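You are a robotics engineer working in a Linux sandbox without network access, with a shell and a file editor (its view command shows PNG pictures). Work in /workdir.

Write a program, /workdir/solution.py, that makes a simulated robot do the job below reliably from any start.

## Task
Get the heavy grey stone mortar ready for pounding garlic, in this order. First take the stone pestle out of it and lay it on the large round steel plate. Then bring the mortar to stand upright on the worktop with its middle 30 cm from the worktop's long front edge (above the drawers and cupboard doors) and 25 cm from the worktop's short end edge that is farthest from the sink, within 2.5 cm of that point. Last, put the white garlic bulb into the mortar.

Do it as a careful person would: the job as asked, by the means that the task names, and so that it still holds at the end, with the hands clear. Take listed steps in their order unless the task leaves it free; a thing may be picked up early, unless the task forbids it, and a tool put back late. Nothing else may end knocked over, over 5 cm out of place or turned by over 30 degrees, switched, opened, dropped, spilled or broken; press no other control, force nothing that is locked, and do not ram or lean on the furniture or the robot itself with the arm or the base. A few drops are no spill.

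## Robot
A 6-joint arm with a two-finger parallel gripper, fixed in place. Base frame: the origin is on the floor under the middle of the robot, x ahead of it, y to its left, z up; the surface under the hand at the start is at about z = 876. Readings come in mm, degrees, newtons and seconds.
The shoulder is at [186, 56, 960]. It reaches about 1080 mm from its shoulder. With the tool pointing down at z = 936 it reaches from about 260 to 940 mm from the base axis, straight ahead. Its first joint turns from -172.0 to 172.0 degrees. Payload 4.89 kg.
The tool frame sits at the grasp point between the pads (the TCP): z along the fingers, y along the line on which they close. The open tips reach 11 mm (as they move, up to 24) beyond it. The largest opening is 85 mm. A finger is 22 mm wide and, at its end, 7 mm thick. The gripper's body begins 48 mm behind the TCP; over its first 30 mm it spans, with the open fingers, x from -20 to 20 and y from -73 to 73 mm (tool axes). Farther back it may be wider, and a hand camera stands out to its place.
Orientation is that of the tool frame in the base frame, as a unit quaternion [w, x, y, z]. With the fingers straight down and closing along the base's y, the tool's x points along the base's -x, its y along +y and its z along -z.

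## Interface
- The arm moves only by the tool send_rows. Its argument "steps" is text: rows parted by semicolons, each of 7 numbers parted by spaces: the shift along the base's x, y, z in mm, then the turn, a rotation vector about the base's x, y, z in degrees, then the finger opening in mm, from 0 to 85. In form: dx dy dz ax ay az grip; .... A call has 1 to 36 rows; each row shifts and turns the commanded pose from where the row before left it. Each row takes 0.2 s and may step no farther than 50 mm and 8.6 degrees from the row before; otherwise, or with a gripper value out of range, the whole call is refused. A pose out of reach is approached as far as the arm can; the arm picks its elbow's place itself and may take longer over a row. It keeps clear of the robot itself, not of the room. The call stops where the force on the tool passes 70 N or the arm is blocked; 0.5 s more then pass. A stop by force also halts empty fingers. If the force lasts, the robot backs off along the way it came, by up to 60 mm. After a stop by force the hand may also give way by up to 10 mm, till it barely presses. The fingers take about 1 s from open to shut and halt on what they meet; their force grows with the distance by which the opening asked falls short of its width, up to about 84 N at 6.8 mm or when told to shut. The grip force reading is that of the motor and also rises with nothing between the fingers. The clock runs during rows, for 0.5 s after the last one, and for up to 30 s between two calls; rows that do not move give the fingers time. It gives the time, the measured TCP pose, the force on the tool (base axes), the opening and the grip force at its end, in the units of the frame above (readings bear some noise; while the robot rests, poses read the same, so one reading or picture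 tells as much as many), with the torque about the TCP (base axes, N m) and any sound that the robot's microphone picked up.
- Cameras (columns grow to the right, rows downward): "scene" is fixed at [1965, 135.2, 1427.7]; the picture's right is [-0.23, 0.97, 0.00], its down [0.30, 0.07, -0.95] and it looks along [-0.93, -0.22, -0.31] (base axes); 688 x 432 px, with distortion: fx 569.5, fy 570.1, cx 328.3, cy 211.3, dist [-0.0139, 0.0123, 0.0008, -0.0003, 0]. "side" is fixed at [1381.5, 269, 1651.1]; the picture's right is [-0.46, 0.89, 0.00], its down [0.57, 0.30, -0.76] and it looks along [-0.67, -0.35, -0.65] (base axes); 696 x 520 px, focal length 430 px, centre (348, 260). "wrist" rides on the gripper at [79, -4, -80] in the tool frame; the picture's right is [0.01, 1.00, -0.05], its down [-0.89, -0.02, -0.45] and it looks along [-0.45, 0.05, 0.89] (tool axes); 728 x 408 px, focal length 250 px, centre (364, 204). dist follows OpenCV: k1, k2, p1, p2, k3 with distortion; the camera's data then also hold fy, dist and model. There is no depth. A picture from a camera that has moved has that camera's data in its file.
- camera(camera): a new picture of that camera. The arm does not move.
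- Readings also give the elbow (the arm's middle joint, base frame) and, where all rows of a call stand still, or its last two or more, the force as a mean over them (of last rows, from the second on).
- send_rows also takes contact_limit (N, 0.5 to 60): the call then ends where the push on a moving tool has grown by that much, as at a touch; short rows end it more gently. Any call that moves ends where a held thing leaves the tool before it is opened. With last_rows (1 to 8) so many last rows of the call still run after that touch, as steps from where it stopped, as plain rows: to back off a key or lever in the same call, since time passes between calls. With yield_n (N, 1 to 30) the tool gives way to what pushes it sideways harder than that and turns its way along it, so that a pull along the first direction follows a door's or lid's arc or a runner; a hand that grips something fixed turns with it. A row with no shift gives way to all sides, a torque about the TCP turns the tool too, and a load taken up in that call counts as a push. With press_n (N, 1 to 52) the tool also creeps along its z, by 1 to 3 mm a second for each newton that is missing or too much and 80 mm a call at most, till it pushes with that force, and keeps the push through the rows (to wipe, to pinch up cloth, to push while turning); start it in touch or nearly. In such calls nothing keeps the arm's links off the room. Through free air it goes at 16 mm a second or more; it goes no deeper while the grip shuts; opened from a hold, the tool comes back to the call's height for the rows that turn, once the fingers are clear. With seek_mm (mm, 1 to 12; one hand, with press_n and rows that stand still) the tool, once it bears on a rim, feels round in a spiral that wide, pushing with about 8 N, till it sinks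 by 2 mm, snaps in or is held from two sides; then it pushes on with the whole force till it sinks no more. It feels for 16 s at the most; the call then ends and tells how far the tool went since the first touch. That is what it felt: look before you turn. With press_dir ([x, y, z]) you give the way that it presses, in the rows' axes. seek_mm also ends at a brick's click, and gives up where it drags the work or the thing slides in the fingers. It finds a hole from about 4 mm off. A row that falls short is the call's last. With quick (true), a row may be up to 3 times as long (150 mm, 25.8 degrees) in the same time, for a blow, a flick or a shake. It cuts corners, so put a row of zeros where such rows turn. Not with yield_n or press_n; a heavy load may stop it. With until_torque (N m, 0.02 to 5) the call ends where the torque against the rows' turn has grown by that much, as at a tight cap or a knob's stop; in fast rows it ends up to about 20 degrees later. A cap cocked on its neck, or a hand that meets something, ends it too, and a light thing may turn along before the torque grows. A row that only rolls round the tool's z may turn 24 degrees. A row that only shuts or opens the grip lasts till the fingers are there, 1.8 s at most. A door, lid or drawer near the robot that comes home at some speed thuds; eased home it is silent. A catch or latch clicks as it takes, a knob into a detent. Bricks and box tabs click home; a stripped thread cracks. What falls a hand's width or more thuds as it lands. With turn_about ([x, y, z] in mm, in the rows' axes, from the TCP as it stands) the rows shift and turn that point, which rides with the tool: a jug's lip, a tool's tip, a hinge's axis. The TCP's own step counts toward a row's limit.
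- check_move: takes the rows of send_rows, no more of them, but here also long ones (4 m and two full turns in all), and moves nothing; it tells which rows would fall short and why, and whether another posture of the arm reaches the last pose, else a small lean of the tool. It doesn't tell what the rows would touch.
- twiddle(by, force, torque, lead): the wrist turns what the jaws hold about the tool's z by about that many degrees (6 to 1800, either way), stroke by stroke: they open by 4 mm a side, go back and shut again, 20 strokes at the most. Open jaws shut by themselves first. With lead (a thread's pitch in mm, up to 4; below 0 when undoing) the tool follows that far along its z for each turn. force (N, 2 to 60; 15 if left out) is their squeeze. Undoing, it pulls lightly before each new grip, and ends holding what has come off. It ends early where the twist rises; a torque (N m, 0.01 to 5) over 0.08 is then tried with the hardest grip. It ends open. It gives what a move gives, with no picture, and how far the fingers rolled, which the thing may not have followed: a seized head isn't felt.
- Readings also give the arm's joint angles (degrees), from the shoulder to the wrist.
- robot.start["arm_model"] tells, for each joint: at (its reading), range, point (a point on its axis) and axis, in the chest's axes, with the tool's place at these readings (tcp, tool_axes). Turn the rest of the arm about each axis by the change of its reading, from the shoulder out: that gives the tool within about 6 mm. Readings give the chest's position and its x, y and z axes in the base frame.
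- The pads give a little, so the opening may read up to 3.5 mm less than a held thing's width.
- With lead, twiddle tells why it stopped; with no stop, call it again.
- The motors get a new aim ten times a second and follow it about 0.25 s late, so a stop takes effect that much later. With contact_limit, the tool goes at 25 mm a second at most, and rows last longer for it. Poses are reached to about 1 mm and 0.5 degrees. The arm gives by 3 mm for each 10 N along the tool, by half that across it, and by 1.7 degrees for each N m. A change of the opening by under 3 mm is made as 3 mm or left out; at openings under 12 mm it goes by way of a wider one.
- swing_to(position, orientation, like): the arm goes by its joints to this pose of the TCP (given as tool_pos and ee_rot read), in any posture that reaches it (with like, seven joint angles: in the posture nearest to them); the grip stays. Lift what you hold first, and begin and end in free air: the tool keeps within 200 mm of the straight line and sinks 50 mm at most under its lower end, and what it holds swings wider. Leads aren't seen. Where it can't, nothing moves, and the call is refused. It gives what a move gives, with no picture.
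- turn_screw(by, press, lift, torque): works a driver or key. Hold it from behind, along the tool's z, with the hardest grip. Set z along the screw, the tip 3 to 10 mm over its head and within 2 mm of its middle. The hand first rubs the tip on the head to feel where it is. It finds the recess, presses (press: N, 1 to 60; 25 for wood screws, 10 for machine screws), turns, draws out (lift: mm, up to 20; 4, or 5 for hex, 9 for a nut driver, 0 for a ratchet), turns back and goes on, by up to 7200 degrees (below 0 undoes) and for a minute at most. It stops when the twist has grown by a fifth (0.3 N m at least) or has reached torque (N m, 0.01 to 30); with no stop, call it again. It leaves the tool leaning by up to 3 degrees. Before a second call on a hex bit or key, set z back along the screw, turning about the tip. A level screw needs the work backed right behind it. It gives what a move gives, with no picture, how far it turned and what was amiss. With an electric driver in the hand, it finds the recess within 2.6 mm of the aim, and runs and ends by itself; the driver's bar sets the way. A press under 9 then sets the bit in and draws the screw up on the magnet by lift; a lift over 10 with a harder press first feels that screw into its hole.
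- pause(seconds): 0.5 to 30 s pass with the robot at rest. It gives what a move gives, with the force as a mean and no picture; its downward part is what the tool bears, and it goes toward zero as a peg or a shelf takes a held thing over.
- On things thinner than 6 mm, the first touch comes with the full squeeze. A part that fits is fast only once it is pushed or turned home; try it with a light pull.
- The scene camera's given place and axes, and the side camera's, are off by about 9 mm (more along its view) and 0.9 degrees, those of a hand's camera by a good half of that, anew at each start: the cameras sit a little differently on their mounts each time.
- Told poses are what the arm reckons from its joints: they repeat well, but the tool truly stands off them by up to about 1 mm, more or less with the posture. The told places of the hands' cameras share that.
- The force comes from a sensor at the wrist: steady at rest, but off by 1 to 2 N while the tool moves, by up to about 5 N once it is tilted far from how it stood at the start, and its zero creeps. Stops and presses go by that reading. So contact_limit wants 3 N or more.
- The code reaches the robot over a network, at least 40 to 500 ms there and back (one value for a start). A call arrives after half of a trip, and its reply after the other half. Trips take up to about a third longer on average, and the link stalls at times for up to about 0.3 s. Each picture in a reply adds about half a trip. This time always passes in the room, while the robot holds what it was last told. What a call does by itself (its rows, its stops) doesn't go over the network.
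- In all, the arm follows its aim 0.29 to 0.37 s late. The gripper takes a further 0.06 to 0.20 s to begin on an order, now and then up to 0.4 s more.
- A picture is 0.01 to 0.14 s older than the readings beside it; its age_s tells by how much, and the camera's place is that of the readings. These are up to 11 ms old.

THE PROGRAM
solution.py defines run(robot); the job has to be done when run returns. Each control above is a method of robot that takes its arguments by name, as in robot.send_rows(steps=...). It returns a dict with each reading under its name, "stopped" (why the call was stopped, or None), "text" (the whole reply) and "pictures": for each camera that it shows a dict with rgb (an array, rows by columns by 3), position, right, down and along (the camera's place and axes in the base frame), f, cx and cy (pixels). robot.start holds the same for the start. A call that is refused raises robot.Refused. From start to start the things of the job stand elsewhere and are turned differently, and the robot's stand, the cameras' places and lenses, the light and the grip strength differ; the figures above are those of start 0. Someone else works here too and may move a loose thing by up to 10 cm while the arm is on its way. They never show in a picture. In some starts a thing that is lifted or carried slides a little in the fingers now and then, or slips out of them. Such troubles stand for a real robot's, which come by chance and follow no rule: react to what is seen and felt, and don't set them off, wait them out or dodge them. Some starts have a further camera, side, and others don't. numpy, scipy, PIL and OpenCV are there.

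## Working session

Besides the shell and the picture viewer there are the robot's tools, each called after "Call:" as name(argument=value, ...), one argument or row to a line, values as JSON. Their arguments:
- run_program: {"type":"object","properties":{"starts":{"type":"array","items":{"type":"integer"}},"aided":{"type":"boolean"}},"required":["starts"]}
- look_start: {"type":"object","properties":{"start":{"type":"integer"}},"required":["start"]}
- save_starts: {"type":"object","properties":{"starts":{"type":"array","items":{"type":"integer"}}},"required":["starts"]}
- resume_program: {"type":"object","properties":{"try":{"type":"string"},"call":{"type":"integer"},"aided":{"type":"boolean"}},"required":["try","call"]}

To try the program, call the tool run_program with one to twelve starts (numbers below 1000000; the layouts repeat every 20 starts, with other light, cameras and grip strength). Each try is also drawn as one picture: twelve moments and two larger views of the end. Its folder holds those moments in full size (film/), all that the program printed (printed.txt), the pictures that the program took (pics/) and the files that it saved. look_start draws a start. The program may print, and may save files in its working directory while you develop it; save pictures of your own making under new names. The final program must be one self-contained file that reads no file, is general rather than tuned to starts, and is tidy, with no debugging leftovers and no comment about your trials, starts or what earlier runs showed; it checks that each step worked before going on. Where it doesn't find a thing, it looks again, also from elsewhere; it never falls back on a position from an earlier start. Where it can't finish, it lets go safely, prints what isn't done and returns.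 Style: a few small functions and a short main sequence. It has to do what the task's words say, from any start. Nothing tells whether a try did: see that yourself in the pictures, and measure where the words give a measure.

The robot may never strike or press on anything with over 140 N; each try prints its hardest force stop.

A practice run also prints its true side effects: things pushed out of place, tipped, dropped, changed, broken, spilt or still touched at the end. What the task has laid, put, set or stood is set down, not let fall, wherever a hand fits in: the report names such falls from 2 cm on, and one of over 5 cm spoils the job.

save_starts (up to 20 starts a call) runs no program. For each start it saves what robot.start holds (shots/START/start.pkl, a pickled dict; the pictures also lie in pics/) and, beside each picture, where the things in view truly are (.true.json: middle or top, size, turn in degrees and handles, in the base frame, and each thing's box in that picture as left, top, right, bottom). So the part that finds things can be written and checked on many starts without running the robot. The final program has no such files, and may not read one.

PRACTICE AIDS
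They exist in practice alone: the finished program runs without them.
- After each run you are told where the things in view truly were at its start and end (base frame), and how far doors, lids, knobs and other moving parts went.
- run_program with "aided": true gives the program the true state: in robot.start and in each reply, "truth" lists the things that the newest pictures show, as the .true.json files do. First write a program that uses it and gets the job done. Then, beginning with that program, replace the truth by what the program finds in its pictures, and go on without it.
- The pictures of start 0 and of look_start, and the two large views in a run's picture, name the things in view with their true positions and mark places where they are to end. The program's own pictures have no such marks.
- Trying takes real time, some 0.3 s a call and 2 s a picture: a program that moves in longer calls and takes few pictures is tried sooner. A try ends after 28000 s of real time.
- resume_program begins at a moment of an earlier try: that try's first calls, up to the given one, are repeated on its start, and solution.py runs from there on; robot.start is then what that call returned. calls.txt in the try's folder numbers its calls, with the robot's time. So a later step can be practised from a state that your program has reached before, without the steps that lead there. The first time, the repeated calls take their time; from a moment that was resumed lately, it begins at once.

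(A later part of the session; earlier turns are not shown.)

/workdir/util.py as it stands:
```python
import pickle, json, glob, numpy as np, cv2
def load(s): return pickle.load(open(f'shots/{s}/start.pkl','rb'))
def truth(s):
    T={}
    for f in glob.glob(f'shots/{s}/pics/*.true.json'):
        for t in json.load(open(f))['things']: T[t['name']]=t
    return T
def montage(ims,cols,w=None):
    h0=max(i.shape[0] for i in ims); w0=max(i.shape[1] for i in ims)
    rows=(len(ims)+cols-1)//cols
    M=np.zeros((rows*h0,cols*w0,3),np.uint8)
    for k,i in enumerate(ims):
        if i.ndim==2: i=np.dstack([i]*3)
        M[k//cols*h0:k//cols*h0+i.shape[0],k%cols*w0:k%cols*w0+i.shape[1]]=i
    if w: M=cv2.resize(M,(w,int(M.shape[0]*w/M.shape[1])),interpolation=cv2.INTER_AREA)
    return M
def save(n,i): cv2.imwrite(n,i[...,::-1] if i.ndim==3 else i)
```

Call:
run_program(
  starts=[0],
  aided=true,
)

```text
start 0: the program ran to its end; ended at 113 s after 64 calls; force stops 0; side effects: none; picture: runs/002_start0/film.png
truly, at the start (base frame, mm): pestle middle [338.0, -670.0, 970.0], turned -108.0 degrees; steel plate middle [915.0, 4.0, 888.0], turned 56.0 degrees; mortar middle [329.0, -702.0, 921.0], turned -142.0 degrees; worktop right of the hob top [558.0, -436.0, 876.0], turned 177.0 degrees; garlic bulb middle [295.0, -230.0, 902.0], turned -130.0 degrees; dial middle [404.0, -460.0, 924.0], turned to 0.0 degrees (shut 0.0, open 355.0); kitchen timer middle [404.0, -460.0, 894.0], turned -167.0 degrees; steel tumbler middle [602.0, -449.0, 925.0], turned 168.0 degrees; lid middle [615.0, -646.0, 1144.0], turned 134.0 degrees; teaspoon middle [629.0, -231.0, 883.0], turned -79.0 degrees
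truly, at the end (base frame, mm): pestle middle [907.0, 34.0, 898.0], turned -27.0 degrees; steel plate middle [915.0, 4.0, 888.0], turned 56.0 degrees; mortar middle [329.0, -705.0, 921.0], turned -139.0 degrees; worktop right of the hob top [558.0, -436.0, 876.0], turned 177.0 degrees; garlic bulb middle [295.0, -230.0, 902.0], turned -130.0 degrees; dial middle [404.0, -460.0, 924.0], turned to 0.0 degrees (shut 0.0, open 355.0); kitchen timer middle [404.0, -460.0, 894.0], turned -167.0 degrees; sunflower oil bottle middle [615.0, -646.0, 1013.0], turned 134.0 degrees; lid middle [615.0, -646.0, 1144.0], turned 134.0 degrees; steel tumbler middle [602.0, -449.0, 925.0], turned 168.0 degrees; steel cup of mustard seeds middle [728.0, -723.0, 895.0], turned 118.0 degrees
truly, parts that move: dial turns from 0 (shut) to 355 (open) degrees: 0 at the start, 0 to 0 on the way, 0 at the end; top drawer slides from 0 (shut) to 475 (open) mm: 0 at the start, 0 to 0 on the way, 0 at the end; second drawer slides from 0 (shut) to 475 (open) mm: 0 at the start, 0 to 0 on the way, 0 at the end; front right burner knob turns from 0 (shut) to 180 (open) degrees: 0 at the start, 0 to 0 on the way, 0 at the end; third drawer slides from 0 (shut) to 475 (open) mm: 0 at the start, 0 to 0 on the way, 0 at the end
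T [0.03, 0.08, 0.01] gap 60.3 0.1 stop None J [-77.2, 23.7, 0.0, 82.3, 114.3, 92.1, -74.4] []
 t 85.5 want [ 331.9 -647.1  948. ] err [0.3 0.2 0.5] rot [ 0.  -0.2  0. ] F [0.2, 0.0, 0.4] T [0.01, 0.02, 0.03] gap 60.3 0.1 stop None J [-77.5, 28.0, 0.0, 86.3, 122.6, 92.1, -74.6] []
shut t 88.2 want [ 332.2 -646.9  948.5] err [-0.3  0.9  0. ] rot [ 1.2 -0.  -0.1] F [0.1, 2.3, -0.3] T [0.72, -0.02, -0.02] gap 16.4 83.9 stop None J [-77.6, 28.3, 0.0, 85.4, 120.8, 91.7, -74.6] []
{'name': 'mortar', 'centre': [330.0, -703.0, 923.0], 'size': [130.0, 127.0, 90.0], 'yaw': -141.0, 'tilt': 3, 'foot_top_z': [874.0, 972.0]}
lift t 90.7 want [ 331.9 -646.   968.5] err [ 0.  -0.9 -0.4] rot [-1.   0.3  0.1] F [0.1, 0.3, -14.4] T [0.72, -0.03, 0.01] gap 16.4 84.0 stop None J [-77.4, 27.0, 0.0, 84.7, 119.8, 92.2, -74.6] []
{'name': 'mortar', 'centre': [329.0, -705.0, 944.0], 'size': [130.0, 127.0, 90.0], 'yaw': -141.0, 'tilt': 4, 'foot_top_z': [893.0, 995.0]}
lift t 93.1 want [ 331.9 -646.9  988.1] err [ 0.   0.1 -0.2] rot [0. 0. 0.] F [0.1, 0.0, -14.8] T [0.76, -0.02, 0.01] gap 16.4 83.5 stop None J [-77.4, 26.1, 0.0, 83.1, 117.3, 92.2, -74.6] []
{'name': 'mortar', 'centre': [329.0, -705.0, 964.0], 'size': [130.0, 127.0, 90.0], 'yaw': -141.0, 'tilt': 4, 'foot_top_z': [913.0, 1014.0]}
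time: 94.4
tool_pos: [331.9, -646.8, 987.9]
ee_rot: [-0.002, 0.026, 0.997, -0.073]
ft_force: [0.1, -0.1, -14.9]
mean force: [0.19, -0.08, -14.73]
torque: [0.77, -0.03, 0.01]
finger_gap: 16.4
finger_force: 83.3
joint angles: [-77.4, 26.1, 0.0, 83.1, 117.3, 92.2, -74.6]
elbow: [107.1, -180.9, 1341.9]
joints allow a turn about the tool's z of: [250.0, -100.0]
chest position: [0.3, -0.5, 960.0]
chest axes: [[1.0, 0.0, -0.0001], [0.0, 1.0, 0.0003], [0.0001, -0.0003, 1.0]]
[331.9, -646.7, 987.9]
{'name': 'mortar', 'centre': [329.0, -705.0, 964.0], 'size': [130.0, 127.0, 90.0], 'yaw': -141.0, 'tilt': 4, 'foot_top_z': [913.0, 1015.0]}
down t 109.5 want [ 331.9 -646.8  947.9] err [ 0.3 -0.2  0.1] rot [0. 0. 0.] F [0.4, -0.3, -13.8] T [0.83, 0.02, 0.02] gap 16.4 83.2 stop None J [-77.4, 28.1, 0.0, 86.2, 122.4, 92.2, -74.6] []
 t 111.8 want [ 332.2 -647.   948. ] err [-0.2 -0.3  0.9] rot [-0.1  0.2 -0. ] F [0.1, -0.2, -0.7] T [0.01, 0.01, 0.02] gap 60.1 0.0 stop None J [-77.3, 28.1, 0.0, 86.1, 122.4, 92.5, -74.5] []
 t 113.1 want [ 332.8 -632.5 1047.8] err [ 0.3 -0.1  0.1] rot [-0.1  0.   0. ] F [0.2, 0.3, -1.1] T [-0.06, 0.03, 0.0] gap 60.1 0.0 stop None J [-77.0, 22.2, 0.0, 79.6, 110.0, 92.5, -74.1] []
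```

```bash
cd /workdir; ls runs/002_start0 runs/002_start0/pics | head -30; head -82 runs/002_start0/printed.txt | cut -c1-260 | grep -v -e chest -e elbow -e ^joint\ a -e ee_rot
```

```text
runs/002_start0:
calls.txt
film
film.png
log.pkl
pics
printed.txt
solution.py

runs/002_start0/pics:
000_scene.json
000_scene.png
000_side.json
000_side.png
000_wrist.json
000_wrist.png
002_wrist.json
002_wrist.png
004_wrist.json
004_wrist.png
007_wrist.json
007_wrist.png
009_wrist.json
009_wrist.png
011_wrist.json
011_wrist.png
013_wrist.json
013_wrist.png
014_side.json
014_side.png
 t 1.9 want [ 444.4 -119.6 1226. ] err [0.2 0.4 0. ] rot [-0.  -0.1 -0.2] F [-0.2, 0.1, -0.3] T [0.0, -0.04, 0.0] gap 85.3 0.0 stop None J [-36.7, -13.7, 0.0, 89.7, 76.0, 90.0, -33.5] []
taken
['stopped', 'text', 'taken', 'truth', 'pictures']
 t 3.1 want [ 441.5 -179.1 1226. ] err [-0.4 -1.   0.2] rot [ 0.3 -0.1  0. ] F [0.1, 0.2, 0.2] T [-0.03, 0.02, 0.0] gap 85.3 0.1 stop None J [-44.1, -11.1, 0.0, 87.6, 76.4, 89.6, -40.9] []
 t 6.3 want [ 314.3 -601.1 1126. ] err [-0.5 -0.3  0.1] rot [-0.2  0.2  0.1] F [0.0, 0.8, 0.5] T [-0.13, 0.0, 0.0] gap 85.3 0.1 stop None J [-79.0, 20.3, 0.0, 68.3, 88.4, 89.9, -75.9] []
 t 7.3 want [ 311.7 -641.3 1126.1] err [0.4 0.3 0.2] rot [0. 0. 0.] F [-0.6, -0.1, 0.2] T [-0.01, -0.08, 0.0] gap 85.3 0.1 stop None J [-79.8, 25.8, 0.0, 60.4, 86.1, 90.0, -76.6] []
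 t 8.3 want [ 352.  -643.1 1126.3] err [-0.1 -0.1 -0.4] rot [-0.1  0.1 -0.1] F [0.0, -0.5, 0.0] T [0.06, -0.03, 0.02] gap 85.3 0.0 stop None J [-76.5, 28.6, 0.0, 56.3, 84.9, 90.1, -73.3] []
alpha 49.054889730520834
 t 10.8 want [ 279.  -637.7 1092.2] err [0.  0.1 0.8] rot [-0.3 -0.   0. ] F [1.0, 0.6, 0.8] T [-0.04, 0.15, -0.04] gap 70.5 0.1 stop None J [-95.6, 15.9, 0.0, 87.6, 108.3, 52.9, -123.7] []
 t 16.2 want [ 344.2 -651.  1004.6] err [ 0.2  0.3 -0.8] rot [0.3 0.2 0.4] F [0.4, 0.3, 1.1] T [-0.03, 0.09, 0.0] gap 70.5 0.0 stop None J [-89.3, 23.8, 0.0, 91.4, 123.7, 53.8, -116.5] []
 t 18.6 want [ 344.4 -650.7 1003.8] err [0.  0.1 0.1] rot [-0.  -0.1  0.1] F [0.7, 0.9, 1.0] T [-0.07, 0.07, 0.0] gap 26.5 83.2 stop None J [-89.3, 23.8, 0.0, 91.4, 123.7, 53.8, -116.6] []
time: 18.6
tool_pos: [344.4, -650.6, 1003.9]
ft_force: [0.7, 0.9, 1.0]
mean force: [0.64, 0.53, 1.1]
torque: [-0.07, 0.07, 0.0]
finger_gap: 26.5
finger_force: 83.2
joints allow a turn about the tool's z of: [290.0, -50.0]
lift t 20.9 want [ 344.4 -650.6 1023.9] err [-0.2  0.   0.1] rot [-0.  -0.1  0. ] F [1.0, 0.3, -3.0] T [0.03, 0.08, -0.03] gap 26.5 83.9 stop None J [-89.4, 22.5, 0.0, 90.3, 121.9, 53.7, -116.0] []
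lift t 23.8 want [ 344.2 -650.6 1174. ] err [-0.1 -0.4  0.6] rot [-0.  -0.1  0. ] F [0.7, 0.2, -2.6] T [0.06, 0.07, -0.03] gap 26.5 83.5 stop None J [-89.4, 18.2, 0.0, 73.6, 100.9, 53.7, -116.0] []
 t 27.0 want [ 539.  -224.7 1156. ] err [-1.1  0.1 -1.3] rot [-0.1 -0.  -0.3] F [-0.2, -0.3, -2.4] T [0.12, -0.01, 0.06] gap 26.5 83.8 stop None J [-50.4, -14.7, 0.0, 115.8, 131.9, 67.9, -73.6] []
 t 30.9 want [ 537.9 -224.6 1154.7] err [2.  0.9 0.3] rot [ 29.9  -2.8 -39.1] F [0.9, 0.0, -2.0] T [0.08, 0.28, 0.01] gap 26.5 83.8 stop None J [-53.9, -15.3, 0.0, 118.3, 134.2, 59.7, -175.0] []
 t 32.7 want [ 875.     3.8 1026. ] err [-173.8 -116.2   67.8] rot [ 15.8  -1.5 -21.1] F [0.7, 0.0, -2.0] T [0.04, 0.28, 0.03] gap 26.5 83.8 stop None J [-28.1, 5.7, 0.0, 110.5, 155.5, 73.4, -175.3] []
 t 34.3 want [875.    3.8 926. ] err [-148.3  -98.4  144.7] rot [ 14.   -1.5 -19.2] F [0.5, -0.1, -2.3] T [0.06, 0.22, 0.05] gap 26.5 83.9 stop None J [-24.8, 10.3, 0.0, 109.2, 159.5, 75.7, -175.3] []
 t 62.7 want [875.    3.8 886. ] err [-14.1  16.   20.1] rot [  5.   -2.  -10.8] F [0.7, 0.2, -1.6] T [0.03, 0.29, 0.03] gap 26.5 84.6 stop stopped in row 20: the force on the tool changed by as much as was asked; the commanded pose now lies on the row's line,
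time: 62.7
tool_pos: [860.9, 19.8, 906.1]
ft_force: [0.7, 0.2, -1.6]
torque: [0.03, 0.29, 0.03]
finger_gap: 26.5
finger_force: 84.6
joints allow a turn about the tool's z of: [350.0, 0.0]
stopped in row 20: the force on the tool changed by as much as was asked; the commanded pose now lies on the row's line, as far along as the tool got
{'name': 'pestle', 'centre': [901.0, 15.0, 907.0], 'size': [151.0, 39.0, 39.0], 'yaw': -13.0, 'tilt': 49, 'foot_top_z': [876.0, 938.0], 'handles': [[871.0, 18.0, 903.0]]}
 t 64.9 want [860.9  19.8 906.1] err [1.  0.  0.1] rot [0. 0. 0.] F [0.9, 0.3, 1.2] T [-0.03, 0.17, 0.0] gap 50.4 0.0 stop None J [-9.1, 39.3, 0.0, 94.6, 176.5, 87.1, -175.5] []
 t 65.8 want [809.5  19.6 966.6] err [ 47.7   2.  -55.5] rot [  5.   -2.  -10.8] F [1.2, -0.1, 0.6] T [0.02, 0.14, 0.04] gap 50.4 0.1 stop None J [-9.0, 38.4, 0.0, 95.4, 176.4, 87.2, -175.4] []
{'name': 'pestle', 'centre': [901.0, 16.0, 899.0], 'size': [151.0, 39.0, 39.0], 'yaw': -12.0, 'tilt': 54, 'foot_top_z': [871.0, 927.0], 'handles': [[871.0, 19.0, 896.0]]}
 t 66.8 want [ 539.  -224.7 1156. ] err [ 305.6  237.8 -234.7] rot [  5.1  -2.  -11.2] F [1.2, 0.5, 1.2] T [-0.04, 0.2, -0.03] gap 50.4 0.0 stop None J [-9.9, 36.2, 0.0, 97.7, 176.4, 86.9, -175.6] []
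 t 71.5 want [844.6  13.1 921.3] err [0.3 0.3 0.1] rot [ 0.1 -0.2 -0.2] F [0.8, 0.0, 0.7] T [-0.01, 0.11, -0.01] gap 50.4 0.1 stop None J [-8.2, 35.8, 0.0, 94.3, 167.5, 92.2, -38.1] []
 t 76.4 want [ 314.3 -601.1 1126. ] err [-1.3 -0.6 -0.8] rot [ 0.3  0.1 -0.1] F [0.0, 0.1, -0.3] T [-0.02, 0.02, 0.01] gap 85.3 0.1 stop None J [-79.0, 20.4, 0.0, 68.2, 88.3, 90.0, -76.0] []
 t 77.4 want [ 310.9 -641.6 1125.2] err [ 0.1 -0.3 -0.1] rot [0.  0.1 0.1] F [0.6, 0.0, -0.8] T [-0.02, 0.11, 0.01] gap 85.3 0.1 stop None J [-79.8, 26.0, 0.0, 60.2, 85.9, 90.1, -76.7] []
 t 78.8 want [ 312.2 -641.  1026. ] err [ 0.  -0.2 -0.3] rot [-0.1  0.   0. ] F [0.3, 0.0, 0.7] T [0.0, 0.03, 0.03] gap 85.3 0.1 stop None J [-79.7, 26.8, 0.0, 73.7, 100.2, 90.1, -76.7] []
 t 79.8 want [ 310.6 -671.2 1025.7] err [-0.  -0.2  0. ] rot [ 0.1 -0.  -0. ] F [0.1, 0.4, -0.4] T [-0.06, 0.03, 0.01] gap 85.3 0.0 stop None J [-80.3, 30.8, 0.0, 67.5, 98.0, 90.1, -77.2] []
 t 80.8 want [ 340.6 -673.  1025.7] err [-0.1  0.6  0.6] rot [-0.1  0.1 -0.1] F [0.1, -0.3, -0.5] T [0.02, 0.0, 0.03] gap 85.3 0.1 stop None J [-77.9, 32.5, 0.0, 64.7, 97.0, 90.2, -74.8] []
 t 82.0 want [ 332.4 -636.7 1017.2] err [ 0.5 -0.1 -0.7] rot [-0.1 -0.2  0. ] F [0.6, -0.2, -0.7] T [0.03, 0.08, 0.01] gap 60.3 0.1 stop None J [-77.2, 23.7, 0.0, 82.3, 114.3, 92.1, -74.4] []
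 t 85.5 want [ 331.9 -647.1  948. ] err [0.3 0.2 0.5] rot [ 0.  -0.2  0. ] F [0.2, 0.0, 0.4] T [0.01, 0.02, 0.03] gap 60.3 0.1 stop None J [-77.5, 28.0, 0.0, 86.3, 122.6, 92.1, -74.6] []
shut t 88.2 want [ 332.2 -646.9  948.5] err [-0.3  0.9  0. ] rot [ 1.2 -0.  -0.1] F [0.1, 2.3, -0.3] T [0.72, -0.02, -0.02] gap 16.4 83.9 stop None J [-77.6, 28.3, 0.0, 85.4, 120.8, 91.7, -74.6] []
{'name': 'mortar', 'centre': [330.0, -703.0, 923.0], 'size': [130.0, 127.0, 90.0], 'yaw': -141.0, 'tilt': 3, 'foot_top_z': [874.0, 972.0]}
lift t 90.7 want [ 331.9 -646.   968.5] err [ 0.  -0.9 -0.4] rot [-1.   0.3  0.1] F [0.1, 0.3, -14.4] T [0.72, -0.03, 0.01] gap 16.4 84.0 stop None J [-77.4, 27.0, 0.0, 84.7, 119.8, 92.2, -74.6] []
{'name': 'mortar', 'centre': [329.0, -705.0, 944.0], 'size': [130.0, 127.0, 90.0], 'yaw': -141.0, 'tilt': 4, 'foot_top_z': [893.0, 995.0]}
lift t 93.1 want [ 331.9 -646.9  988.1] err [ 0.   0.1 -0.2] rot [0. 0. 0.] F [0.1, 0.0, -14.8] T [0.76, -0.02, 0.01] gap 16.4 83.5 stop None J [-77.4, 26.1, 0.0, 83.1, 117.3, 92.2, -74.6] []
{'name': 'mortar', 'centre': [329.0, -705.0, 964.0], 'size': [130.0, 127.0, 90.0], 'yaw': -141.0, 'tilt': 4, 'foot_top_z': [913.0, 1014.0]}
time: 94.4
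tool_pos: [331.9, -646.8, 987.9]
ft_force: [0.1, -0.1, -14.9]
mean force: [0.19, -0.08, -14.73]
torque: [0.77, -0.03, 0.01]
finger_gap: 16.4
finger_force: 83.3
joints allow a turn about the tool's z of: [250.0, -100.0]
[331.9, -646.7, 987.9]
{'name': 'mortar', 'centre': [329.0, -705.0, 964.0], 'size': [130.0, 127.0, 90.0], 'yaw': -141.0, 'tilt': 4, 'foot_top_z': [913.0, 1015.0]}
down t 109.5 want [ 331.9 -646.8  947.9] err [ 0.3 -0.2  0.1] rot [0. 0. 0.] F [0.4, -0.3, -13.8] T [0.83, 0.02, 0.02] gap 16.4 83.2 stop None J [-77.4, 28.1, 0.0, 86.2, 122.4, 92.2, -74.6] []
 t 111.8 want [ 332.2 -647.   948. ] err [-0.2 -0.3  0.9] rot [-0.1  0.2 -0. ] F [0.1, -0.2, -0.7] T [0.01, 0.01, 0.02] gap 60.1 0.0 stop None J [-77.3, 28.1, 0.0, 86.1, 122.4, 92.5, -74.5] []
 t 113.1 want [ 332.8 -632.5 1047.8] err [ 0.3 -0.1  0.1] rot [-0.1  0.   0. ] F [0.2, 0.3, -1.1] T [-0.06, 0.03, 0.0] gap 60.1 0.0 stop None J [-77.0, 22.2, 0.0, 79.6, 110.0, 92.5, -74.1] []
```

View /workdir/runs/002_start0/film.png

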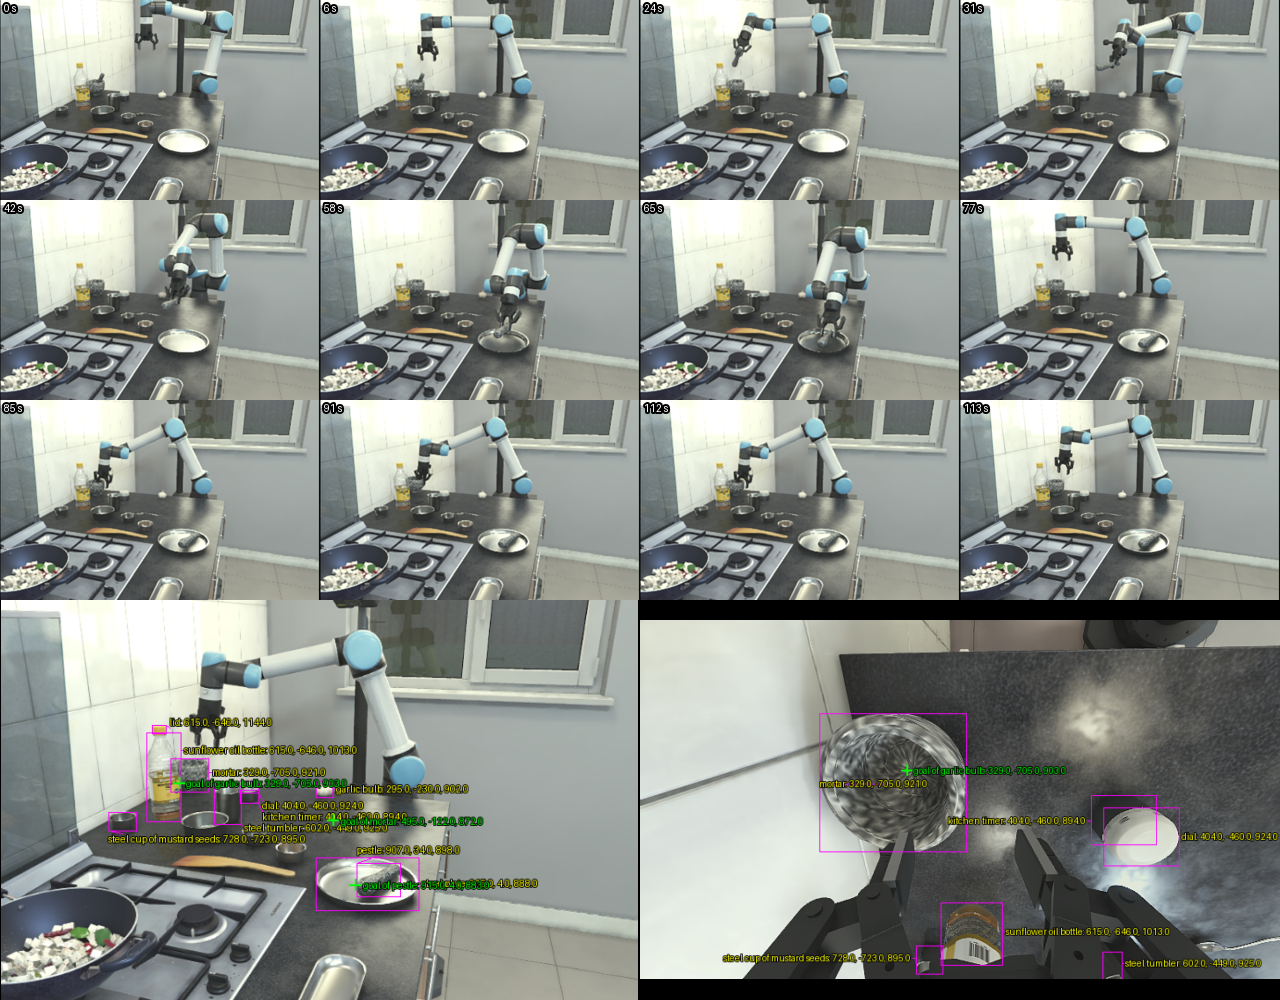

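```bash
cd /workdir; python -c "
from util import *
L=pickle.load(open('runs/002_start0/log.pkl','rb'))
W=[l for l in L if l['cam']=='wrist']
print(len(W))
save('v/a.png',montage([W[i]['pic']['rgb'] for i in (0,3,5,6,9,12,14,17)],2))
"; tail -5 runs/002_start0/calls.txt | cut -c1-200
```

```text
21
60 106.1 s pause
61 106.2 s camera
62 109.5 s send_rows
63 111.8 s send_rows
64 113.1 s send_rows
```

View /workdir/v/a.png

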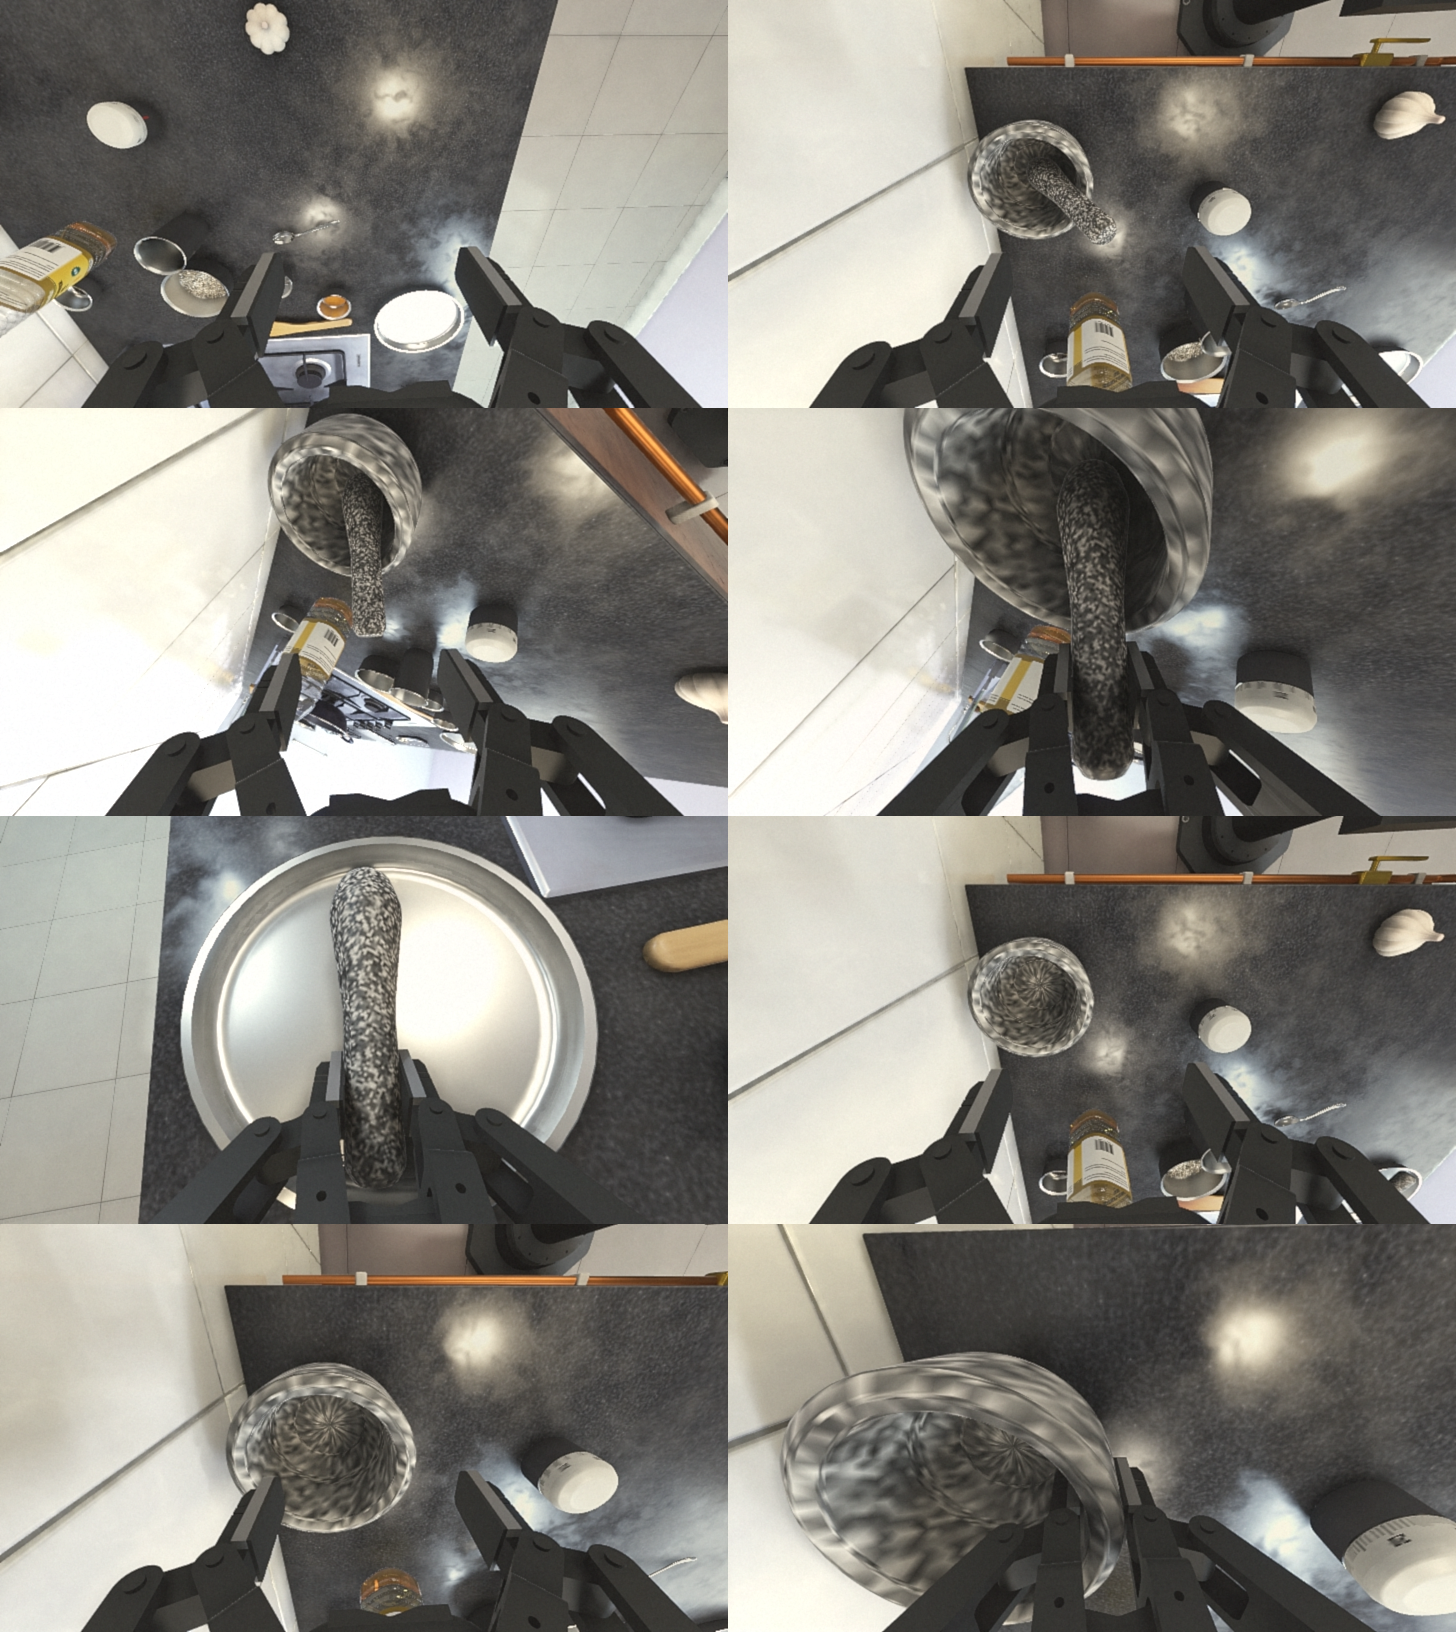

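```bash
cd /workdir; cat > st.py <<'E'
from util import *
import time
def cam(p):
    K=np.array([[p['f'],0,p['cx']-.5],[0,p['f'],p['cy']-.5],[0,0,1]]); R=np.array([p['right'],p['down'],p['along']]); return K@R,np.array(p['position'])
def sweep(pics,near=90,far=900,win=7):
    G=[cv2.GaussianBlur(cv2.cvtColor(p['rgb'],cv2.COLOR_RGB2GRAY).astype(np.float32),(0,0),.6) for p in pics]
    box=lambda a:cv2.blur(a,(win,win))
    def norm(g):
        d=g-cv2.GaussianBlur(g,(0,0),2.5); return d/np.sqrt(cv2.GaussianBlur(d*d,(0,0),2.5)+2)
    G=[norm(g) for g in G]
    M0,c0=cam(pics[0]); h,w=G[0].shape
    b=max(np.linalg.norm(p['position']-c0) for p in pics)
    inv=np.arange(1/far,1/near,1/(b*pics[0]['f']))
    S=np.zeros((len(inv),h,w),np.float32); e0=box(G[0]**2)
    for p,g in zip(pics[1:],G[1:]):
        M,c=cam(p)
        for k,q in enumerate(inv):
            H=M@np.linalg.inv(M0); H[:,2]+=q*M@(c0-c)
            x=cv2.warpPerspective(g,H,(w,h),flags=cv2.INTER_LINEAR|cv2.WARP_INVERSE_MAP)
            S[k]+=box(x*G[0])/np.sqrt(e0*box(x*x)+.01)
    S/=len(pics)-1
    k=S[1:-1].argmax(0)+1; a,m,c=[np.take_along_axis(S,(k+i)[None],0)[0] for i in(-1,0,1)]
    q=inv[0]+(k+np.clip((a-c)/(2*(a-2*m+c)-1e-6),-.5,.5))*(inv[1]-inv[0])
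    v,u=np.mgrid[:h,:w]; P=c0+np.dstack([u,v,np.ones_like(u)])@np.linalg.inv(M0).T/q[...,None]
    return P,m
def show(P,m,z0,th=.6):
    c=cv2.applyColorMap(np.clip((P[...,2]-z0+20)*1.3,0,255).astype(np.uint8),cv2.COLORMAP_TURBO)[...,::-1].copy(); c[m<th]=0; return c
if __name__=='__main__':
    L=pickle.load(open('runs/002_start0/log.pkl','rb'))
    W=[l['pic'] for l in L if l['cam']=='wrist']
    ims=[]
    for idx in [(3,2,4),(14,13,15)]:
        t=time.time();P,m=sweep([W[i] for i in idx]);print(time.time()-t)
        ims+=[show(P,m,876)]
        Q=P[m>.7]; print(np.median(Q[abs(Q[:,2]-876)<15,2]))
        Q=Q-[329,-702,876]; r=np.hypot(Q[:,0],Q[:,1]); rim=Q[(r<80)&(abs(Q[:,2]-88)<8)]
        from scipy.optimize import least_squares
        s=least_squares(lambda x:np.hypot(*(rim[:,:2]-x[:2]).T)-x[2],[0,0,55],loss='soft_l1',f_scale=5).x;print(s)
        r=np.hypot(*(Q[:,:2]-s[:2]).T)
        im=np.zeros((408,728,3),np.uint8)
        for g in range(0,200,10): im[:,g*4:g*4+1]=70; im[max(0,400-g*4)]=70
        ok=(r<180)&(Q[:,2]>-1)&(Q[:,2]<100); im[(400-Q[ok,2]*4).astype(int),(r[ok]*4).astype(int)]=255
        ims.append(im)
    save('v/a.png',montage(ims,2))
E
python st.py
```

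```text
0.9491102695465088
869.9685407530561
[ 2.66881774  3.74568217 58.04407267]
0.5720615386962891
871.7474273388319
[ 0.23052998  5.30399734 57.63703993]
```

View /workdir/v/a.png

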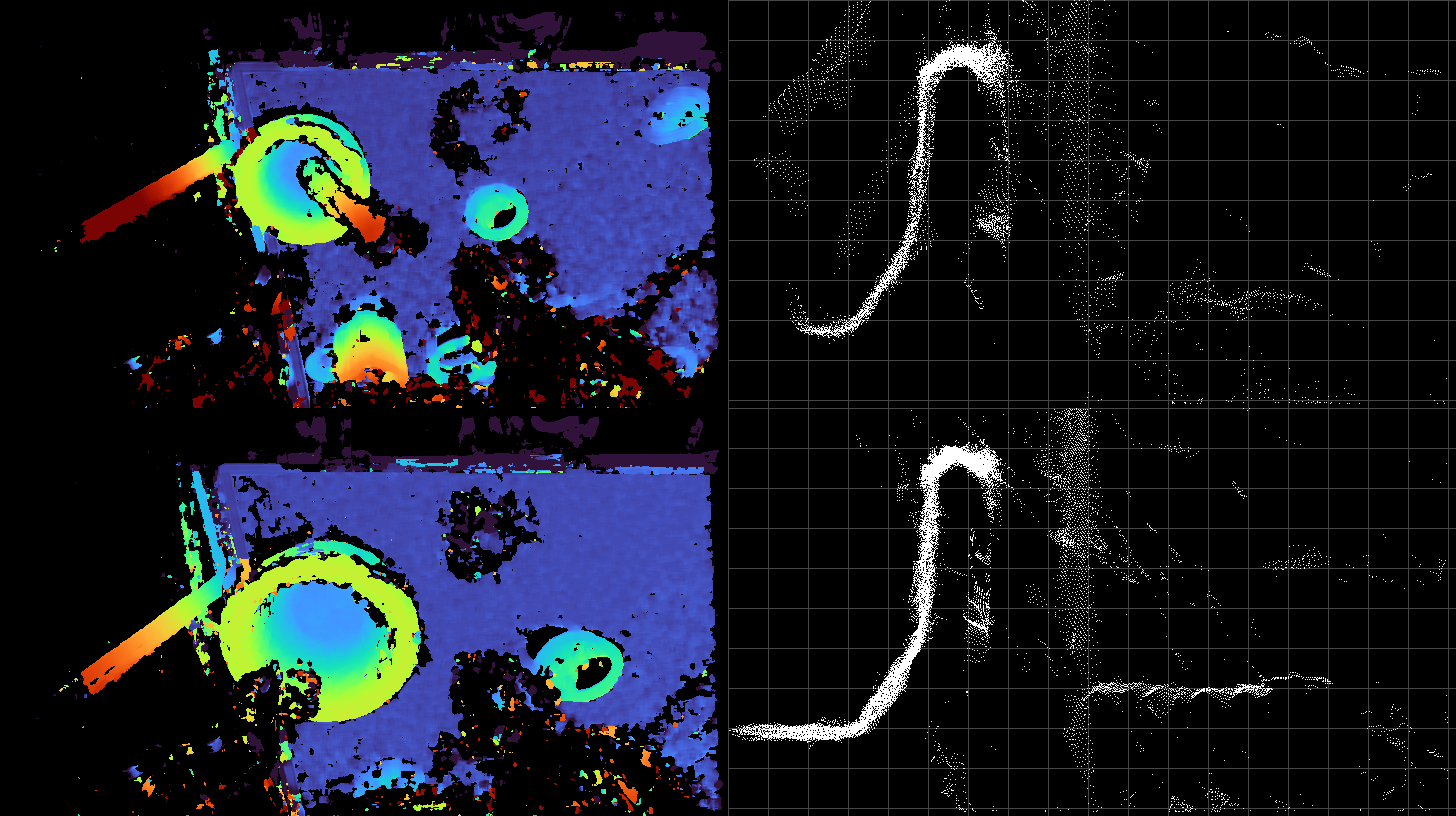

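Call:
save_starts(
  starts=[20,23,43,1000,77703,500001],
)

```text
shots/20: start.pkl, pics/000_scene.true.json, pics/000_wrist.true.json, pics/000_side.true.json
shots/23: start.pkl, pics/000_scene.true.json, pics/000_wrist.true.json, pics/000_side.true.json
shots/43: start.pkl, pics/000_scene.true.json, pics/000_wrist.true.json, pics/000_side.true.json
shots/1000: start.pkl, pics/000_scene.true.json, pics/000_wrist.true.json, pics/000_side.true.json
shots/77703: start.pkl, pics/000_scene.true.json, pics/000_wrist.true.json, pics/000_side.true.json
shots/500001: start.pkl, pics/000_scene.true.json, pics/000_wrist.true.json, pics/000_side.true.json
```

```bash
cd /workdir; python -c "
from util import *
for s in [0,20,1000,3,23,43,77703,1,500001]:
    d=load(s);T=truth(s)
    print(s,d['tool_pos'],[(k,p['rgb'].shape[:2],p['f'],'dist' in p) for k,p in d['pictures'].items()])
    print('    ',[(T[n].get('centre',T[n].get('top')),T[n]['size'],T[n]['yaw']) for n in ['mortar','pestle','garlic bulb','worktop right of the hob']])
" | sed 's/\.0//g'
```

```text
0 [349.5, -319.6, 1212.1] [('scene', (432, 688), 569.5, True), ('wrist', (408, 728), 249.5, False), ('side', (520, 696), 429.8, False)]
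     [([329, -702, 921], [130, 127, 90], -142), ([338, -670, 970], [151, 39, 39], -108), ([295, -230, 902], [56, 56, 51], -130), ([558, -436, 876], [620, 660], 177)]
20 [517.4, -215.3, 1208.8] [('scene', (432, 688), 432.7, True), ('wrist', (408, 728), 266, False), ('side', (520, 696), 564.8, False)]
     [([329, -702, 921], [130, 127, 90], -142), ([338, -669, 970], [151, 39, 39], -108), ([295, -230, 902], [56, 56, 51], -130), ([558, -435, 876], [620, 660], 177)]
1000 [154.9, -474.5, 1202.7] [('scene', (432, 688), 438.8, True), ('wrist', (408, 728), 264, False), ('side', (520, 696), 508.1, False)]
     [([329, -702, 921], [130, 127, 90], -142), ([338, -669, 970], [151, 39, 39], -108), ([295, -230, 902], [56, 56, 51], -130), ([558, -435, 876], [620, 660], 177)]
3 [458.3, -257.6, 1252.5] [('scene', (432, 688), 515.2, True), ('wrist', (408, 728), 260.3, False), ('side', (520, 696), 714.3, False)]
     [([853, -526, 913], [130, 127, 90], -98), ([843, -494, 962], [151, 39, 39], -72), ([723, -245, 894], [56, 56, 51], -69), ([879, -195, 868], [620, 660], -138)]
23 [519.7, 210, 1204.7] [('scene', (432, 688), 464.7, True), ('wrist', (408, 728), 230.2, False), ('side', (520, 696), 714.3, False)]
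     [([853, -526, 913], [130, 127, 90], -98), ([843, -494, 962], [151, 39, 39], -72), ([723, -245, 894], [56, 56, 51], -69), ([879, -195, 868], [620, 660], -138)]
43 [470.6, 56.8, 1245.7] [('scene', (432, 688), 476.3, True), ('wrist', (408, 728), 245.1, False), ('side', (520, 696), 651.5, False)]
     [([853, -526, 913], [130, 127, 90], -98), ([843, -494, 962], [151, 39, 39], -72), ([723, -245, 894], [56, 56, 51], -69), ([879, -195, 868], [620, 660], -138)]
77703 [367.3, -324.7, 1171.1] [('scene', (432, 688), 543.2, True), ('wrist', (408, 728), 220.9, False), ('side', (520, 696), 592.6, False)]
     [([853, -526, 913], [130, 127, 90], -98), ([843, -494, 962], [151, 39, 39], -72), ([723, -245, 894], [56, 56, 51], -69), ([879, -195, 868], [620, 660], -138)]
1 [470.4, 57.7, 1271.5] [('scene', (432, 688), 557.9, True), ('wrist', (408, 728), 249.6, False), ('side', (520, 696), 553.6, False)]
     [([468, -591, 913], [130, 127, 90], -142), ([493, -568, 961], [151, 39, 39], -107), ([615, -128, 893], [56, 56, 51], 44), ([657, -306, 868], [620, 660], -174)]
500001 [489.1, -145.9, 1183.7] [('scene', (432, 688), 586.7, True), ('wrist', (408, 728), 226.4, False), ('side', (520, 696), 564.5, False)]
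     [([468, -591, 913], [130, 127, 90], -142), ([493, -568, 961], [151, 39, 39], -107), ([615, -128, 893], [56, 56, 51], 44), ([657, -306, 868], [620, 660], -174)]
```

```bash
cd /workdir; cat > solution.py <<'E'
import numpy as np, pickle
from scipy.spatial.transform import Rotation as Rot
np.set_printoptions(precision=1,suppress=True)
Z=np.array([0,0,1.]); DOWN=np.diag([-1.,1,-1])
OUT=[]
def P(*a): OUT.append(' '.join(map(str,a)))
def unit(v): v=np.array(v,float); return v/np.linalg.norm(v)
def frame(z,x):
    z=unit(z); x=unit(np.array(x,float)-z*np.dot(x,z)); return np.column_stack([x,np.cross(z,x),z])
def rv(v): return Rot.from_rotvec(v,degrees=True).as_matrix()
def head(a): return np.array([np.cos(np.radians(a)),np.sin(np.radians(a)),0])
def bearing(v): return np.degrees(np.arctan2(v[1],v[0]))
def att(yaw,tilt=0,toward=0): return rv(tilt*head(toward+90))@rv(yaw*Z)@DOWN
def split(p,R):
    b=-R[:,2]; sw=np.degrees(np.arccos(np.clip(b[2],-1,1)))*head(bearing(b)+90)
    y=bearing(-(rv(-sw)@R)[:,0]); o=bearing(p)-10
    return np.r_[sw[:2],(y-o+180)%360-180+o]
class Arm:
    def __init__(s,robot):
        s.r=robot; s.grip=85; s.take(robot.start); s.T={}; s.tr(robot.start); s.log=[]
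    def tr(s,r):
        t=r.get('truth')
        if t:
            for x in (t['things'] if isinstance(t,dict) else t): s.T[x['name']]=x
    def take(s,r):
        s.last=r; s.p=np.array(r['tool_pos'],float); s.R=Rot.from_quat(r['ee_rot'],scalar_first=True).as_matrix()
    def rows(s,p,R,step=40,turn=7):
        a,b=split(s.p,s.R),split(p,R); d=p-s.p
        n=int(max(1,np.ceil(np.linalg.norm(d)/step),np.ceil(np.linalg.norm(b-a)/turn)))
        Rs=[rv([x[0],x[1],0])@rv(x[2]*Z) for x in np.linspace(a,b,n+1)]
        return [[*(d/n),*Rot.from_matrix(y@x.T).as_rotvec(degrees=True),s.grip] for x,y in zip(Rs,Rs[1:])]
    def txt(s,rows): return '; '.join(' '.join(f'{v:.3f}' for v in x) for x in rows)
    def go(s,p=None,R=None,grip=None,step=40,turn=7,hold=0,tag='',**k):
        p=s.p if p is None else np.array(p,float); R=s.R if R is None else R
        if grip is not None: s.grip=grip
        rows=s.rows(p,R,step,turn)+[[0]*6+[s.grip]]*hold
        for i in range(0,len(rows),36):
            r=s.r.send_rows(steps=s.txt(rows[i:i+36]),**k); s.take(r)
            if r['stopped']: break
        ex={k:v for k,v in r.items() if k not in KEYS}
        if tag or r['stopped'] or np.linalg.norm(s.p-p)>3 or ex: P(tag,'t',r['time'],'p',s.p,'err',s.p-p,'F',r['ft_force'],'T',r['torque'],'gap',r['finger_gap'],r['finger_force'],'J6',r['joint angles'][-1],'STOP '+r['stopped'] if r['stopped'] else '',ex or '')
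        return r
    def pic(s,tag,c='wrist'):
        r=s.r.camera(camera=c); s.tr(r); s.log.append(dict(tag=tag,cam=c,pic=r['pictures'][c],p=s.p,R=s.R,gap=s.last['finger_gap'],T=dict(s.T))); return r
    def triple(s,tag,p,R,b,**k):
        s.go(p+b*R[:,0],R,**k); s.pic(tag); s.go(p+b*R[:,1]*np.sign(R[:,1]@s.V),R); s.pic(tag); s.go(p,R); s.pic(tag)
    def tell(s,tag,*names):
        P(tag,[(n,s.T[n]['centre'],s.T[n].get('tilt')) for n in names])
KEYS={'stopped','text','time','tool_pos','ee_rot','ft_force','torque','finger_gap','finger_force','joint angles','elbow','chest position','chest axes','truth','pictures','mean force',"joints allow a turn about the tool's z of"}
def job(robot,a):
    T=a.T
    w=T['worktop right of the hob']; y=(w['yaw']+360)%360-180; U=head(y); V=a.V=head(y+90)
    C=np.array(w['top'])-330*U+610*V
    W=lambda u,v,h:C+u*U+v*V+h*Z
    D=att(y); ALL=('mortar','pestle','garlic bulb','steel plate'); a.tell('start',*ALL)
    a.go([a.p[0],a.p[1],1280]); a.go([400,-50,1280],att(0,20,0)); a.pic('first')
    for u,v,h,yy,t,tw in [(150,-100,230,-80,15,y-60),(160,-170,260,80,20,y+90),(130,-230,220,45,20,y-60),(200,-200,330,0,0,0)]:
        a.go(W(u,v,h),att(y+yy,t,tw)); a.pic('cal')
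    a.go(W(470,-150,330),D); a.pic('plate')
    a.triple('over',W(220,-560,330),D,45)
    m=np.array(T['mortar']['centre']); m[2]=C[2]
    a.triple('mort',m+300*Z+60*V+20*U,D,35); a.tell('mort',*ALL)
    for k in range(3):
        pe=T['pestle']; ya=pe['yaw']+180; ti=np.radians(pe['tilt'])
        ax=head(ya)*np.cos(ti)+Z*np.sin(ti)
        back=unit(Z*np.cos(.65)+np.sin(.65)*unit(-U+.2*V))
        g=np.array(pe['centre'])+38*ax+8*back
        al=np.arccos(back@ax); R=frame(-back,-ax)
        a.triple('prepestle',g+back*90,R,-20,grip=60); a.tell('pre',*ALL)
        if np.linalg.norm(np.subtract(T['pestle']['centre'],pe['centre']))<3: break
        a.go(a.p+100*Z)
    a.go(g,R,contact_limit=8,tag='in',hold=3); a.pic('at'); a.tell('at',*ALL)
    a.go(grip=0,hold=3,tag='shut'); a.pic('held')
    a.go(a.p+20*Z,R,step=8,hold=3,tag='lift')
    a.go(a.p+90*Z,R,step=15,hold=3,tag='lift'); a.pic('held'); a.tell('lifted','pestle')
    pl=np.array(T['steel plate']['centre']); pl[2]=C[2]
    ax2=-head(bearing(pl)-42); back2=np.cos(al)*ax2+np.sin(al)*Z; R2=frame(-back2,-ax2)
    a.go(W(200,-350,235),R,step=25,hold=3,tag='carry')
    a.go(W(300,-200,180),R2,step=25,hold=3,tag='carry')
    if not hasattr(a,'chk'):
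        P(robot.check_move(steps=a.txt(a.rows(pl+40*ax2+30*Z,R2,200,30))))
        P(robot.check_move(steps=a.txt(a.rows(pl+600*U+30*Z,R2,400,30))))
    a.go(pl+40*ax2+140*Z,R2,step=25,hold=3,tag='carry'); a.pic('overplate'); a.tell('over',*ALL)
    pl=np.array(T['steel plate']['centre']); pl[2]=C[2]
    a.go(pl+42*ax2+55*Z,R2,step=15,hold=3,tag='low'); a.pic('lowplate')
    a.go(pl+42*ax2+15*Z,R2,step=2,contact_limit=4,tag='touch'); a.pic('touch'); a.tell('touch','pestle','steel plate')
    a.go(grip=45,hold=3,tag='open'); a.go(a.p+60*Z,R2,step=15); a.triple('laid',a.p+100*Z,R2,-30,grip=85); a.tell('laid',*ALL)
    a.go(W(300,-250,300),R2)
    a.triple('over2',W(220,-560,330),D,45)
    for k in range(3):
        m=np.array(T['mortar']['centre']); m[2]=C[2]
        side=bearing([60,0,0]-m); n=head(side)
        R=att(side-90,5,side); g=m+56*n+72*Z
        a.go(g+230*Z,R)
        a.triple('premortar',g+130*Z,R,25,grip=60); a.tell('prem',*ALL)
        if np.linalg.norm(np.subtract(T['mortar']['centre'],m)[:2])<3: break
    a.go(g+50*Z,R); a.go(g,R,contact_limit=8,tag='in'); a.pic('at'); a.tell('at','mortar')
    a.go(grip=0,hold=3,tag='shut')
    a.go(a.p+20*Z,step=5,hold=3,tag='lift'); a.pic('heldm'); a.tell('lifted','mortar')
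    a.go(g+112*Z,step=12,hold=3,tag='lift')
    goal=W(250,-300,0); g2=g+goal-m
    a.go(g2+112*Z,step=20,hold=3,tag='carry'); a.go(g2+20*Z,step=12,hold=3,tag='low'); a.pic('heldm'); a.tell('low','mortar')
    a.go(g2-10*Z,step=2,contact_limit=10,tag='touch'); a.go(grip=45,hold=3,tag='open'); a.go(a.p+70*Z,step=15)
    a.triple('placed',goal+250*Z+20*U,D,35,grip=85); a.tell('placed',*ALL); P('goal',goal)
    a.triple('over3',W(190,-480,330),D,45)
    for k in range(3):
        g=np.array(T['garlic bulb']['centre']); g[2]=C[2]
        ob=[(np.array(T[n]['centre']),T[n]['size'][0]/2) for n in ('mortar','kitchen timer','steel tumbler') if n in T]
        def clear(yy): return min(min(np.linalg.norm((g+d-c)[:2])-r for c,r in ob for d in (60*head(yy+90),-60*head(yy+90),-79*head(yy))),50)-abs(yy-y)*.02
        yy=max(np.arange(-100,90,10)+y,key=clear); R=att(yy)
        a.triple('pregarlic',g+150*Z,R,25); a.tell('preg',*ALL)
        if np.linalg.norm(np.subtract(T['garlic bulb']['centre'],g)[:2])<3: break
    a.go(g+70*Z,R,step=20); a.go(g+31*Z,R,contact_limit=6,tag='in'); a.pic('at'); a.tell('at','garlic bulb')
    for gr in range(60,35,-3):
        if a.go(grip=gr,tag='shut')['finger_force']>20: break
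    a.go(g+50*Z,R,step=8,hold=3,tag='lift'); a.go(g+160*Z,R,step=15,hold=3,tag='lift'); a.pic('heldg'); a.tell('lifted','garlic bulb')
    m=np.array(T['mortar']['centre']); m[2]=C[2]
    a.triple('overmortar',m+170*Z-45*R[:,0],R,25,step=25,tag2=0) if 0 else None
    a.go(m+170*Z-45*R[:,0],R,step=25,tag='carry'); a.triple('overmortar',m+170*Z-45*R[:,0],R,25); a.tell('overm',*ALL)
    m=np.array(T['mortar']['centre']); m[2]=C[2]
    a.go(m+130*Z,R,step=20); a.go(m+48*Z,R,step=3,contact_limit=4,tag='touch'); a.pic('touchg'); a.pic('touchg','scene'); a.tell('touch','garlic bulb','mortar')
    a.go(grip=a.last['finger_gap']+8,hold=3,tag='open'); a.go(a.p+80*Z,step=12,tag='out')
    a.triple('end',m+220*Z+20*U,D,30,grip=85); a.tell('end',*ALL)
def run(robot):
    a=Arm(robot)
    try: job(robot,a)
    finally:
        pickle.dump(a.log,open('log.pkl','wb')); open('out.txt','w').write('\n'.join(OUT).replace('.0,',',').replace('.0]',']')); OUT.clear()
E
```

```text
(no output)
```

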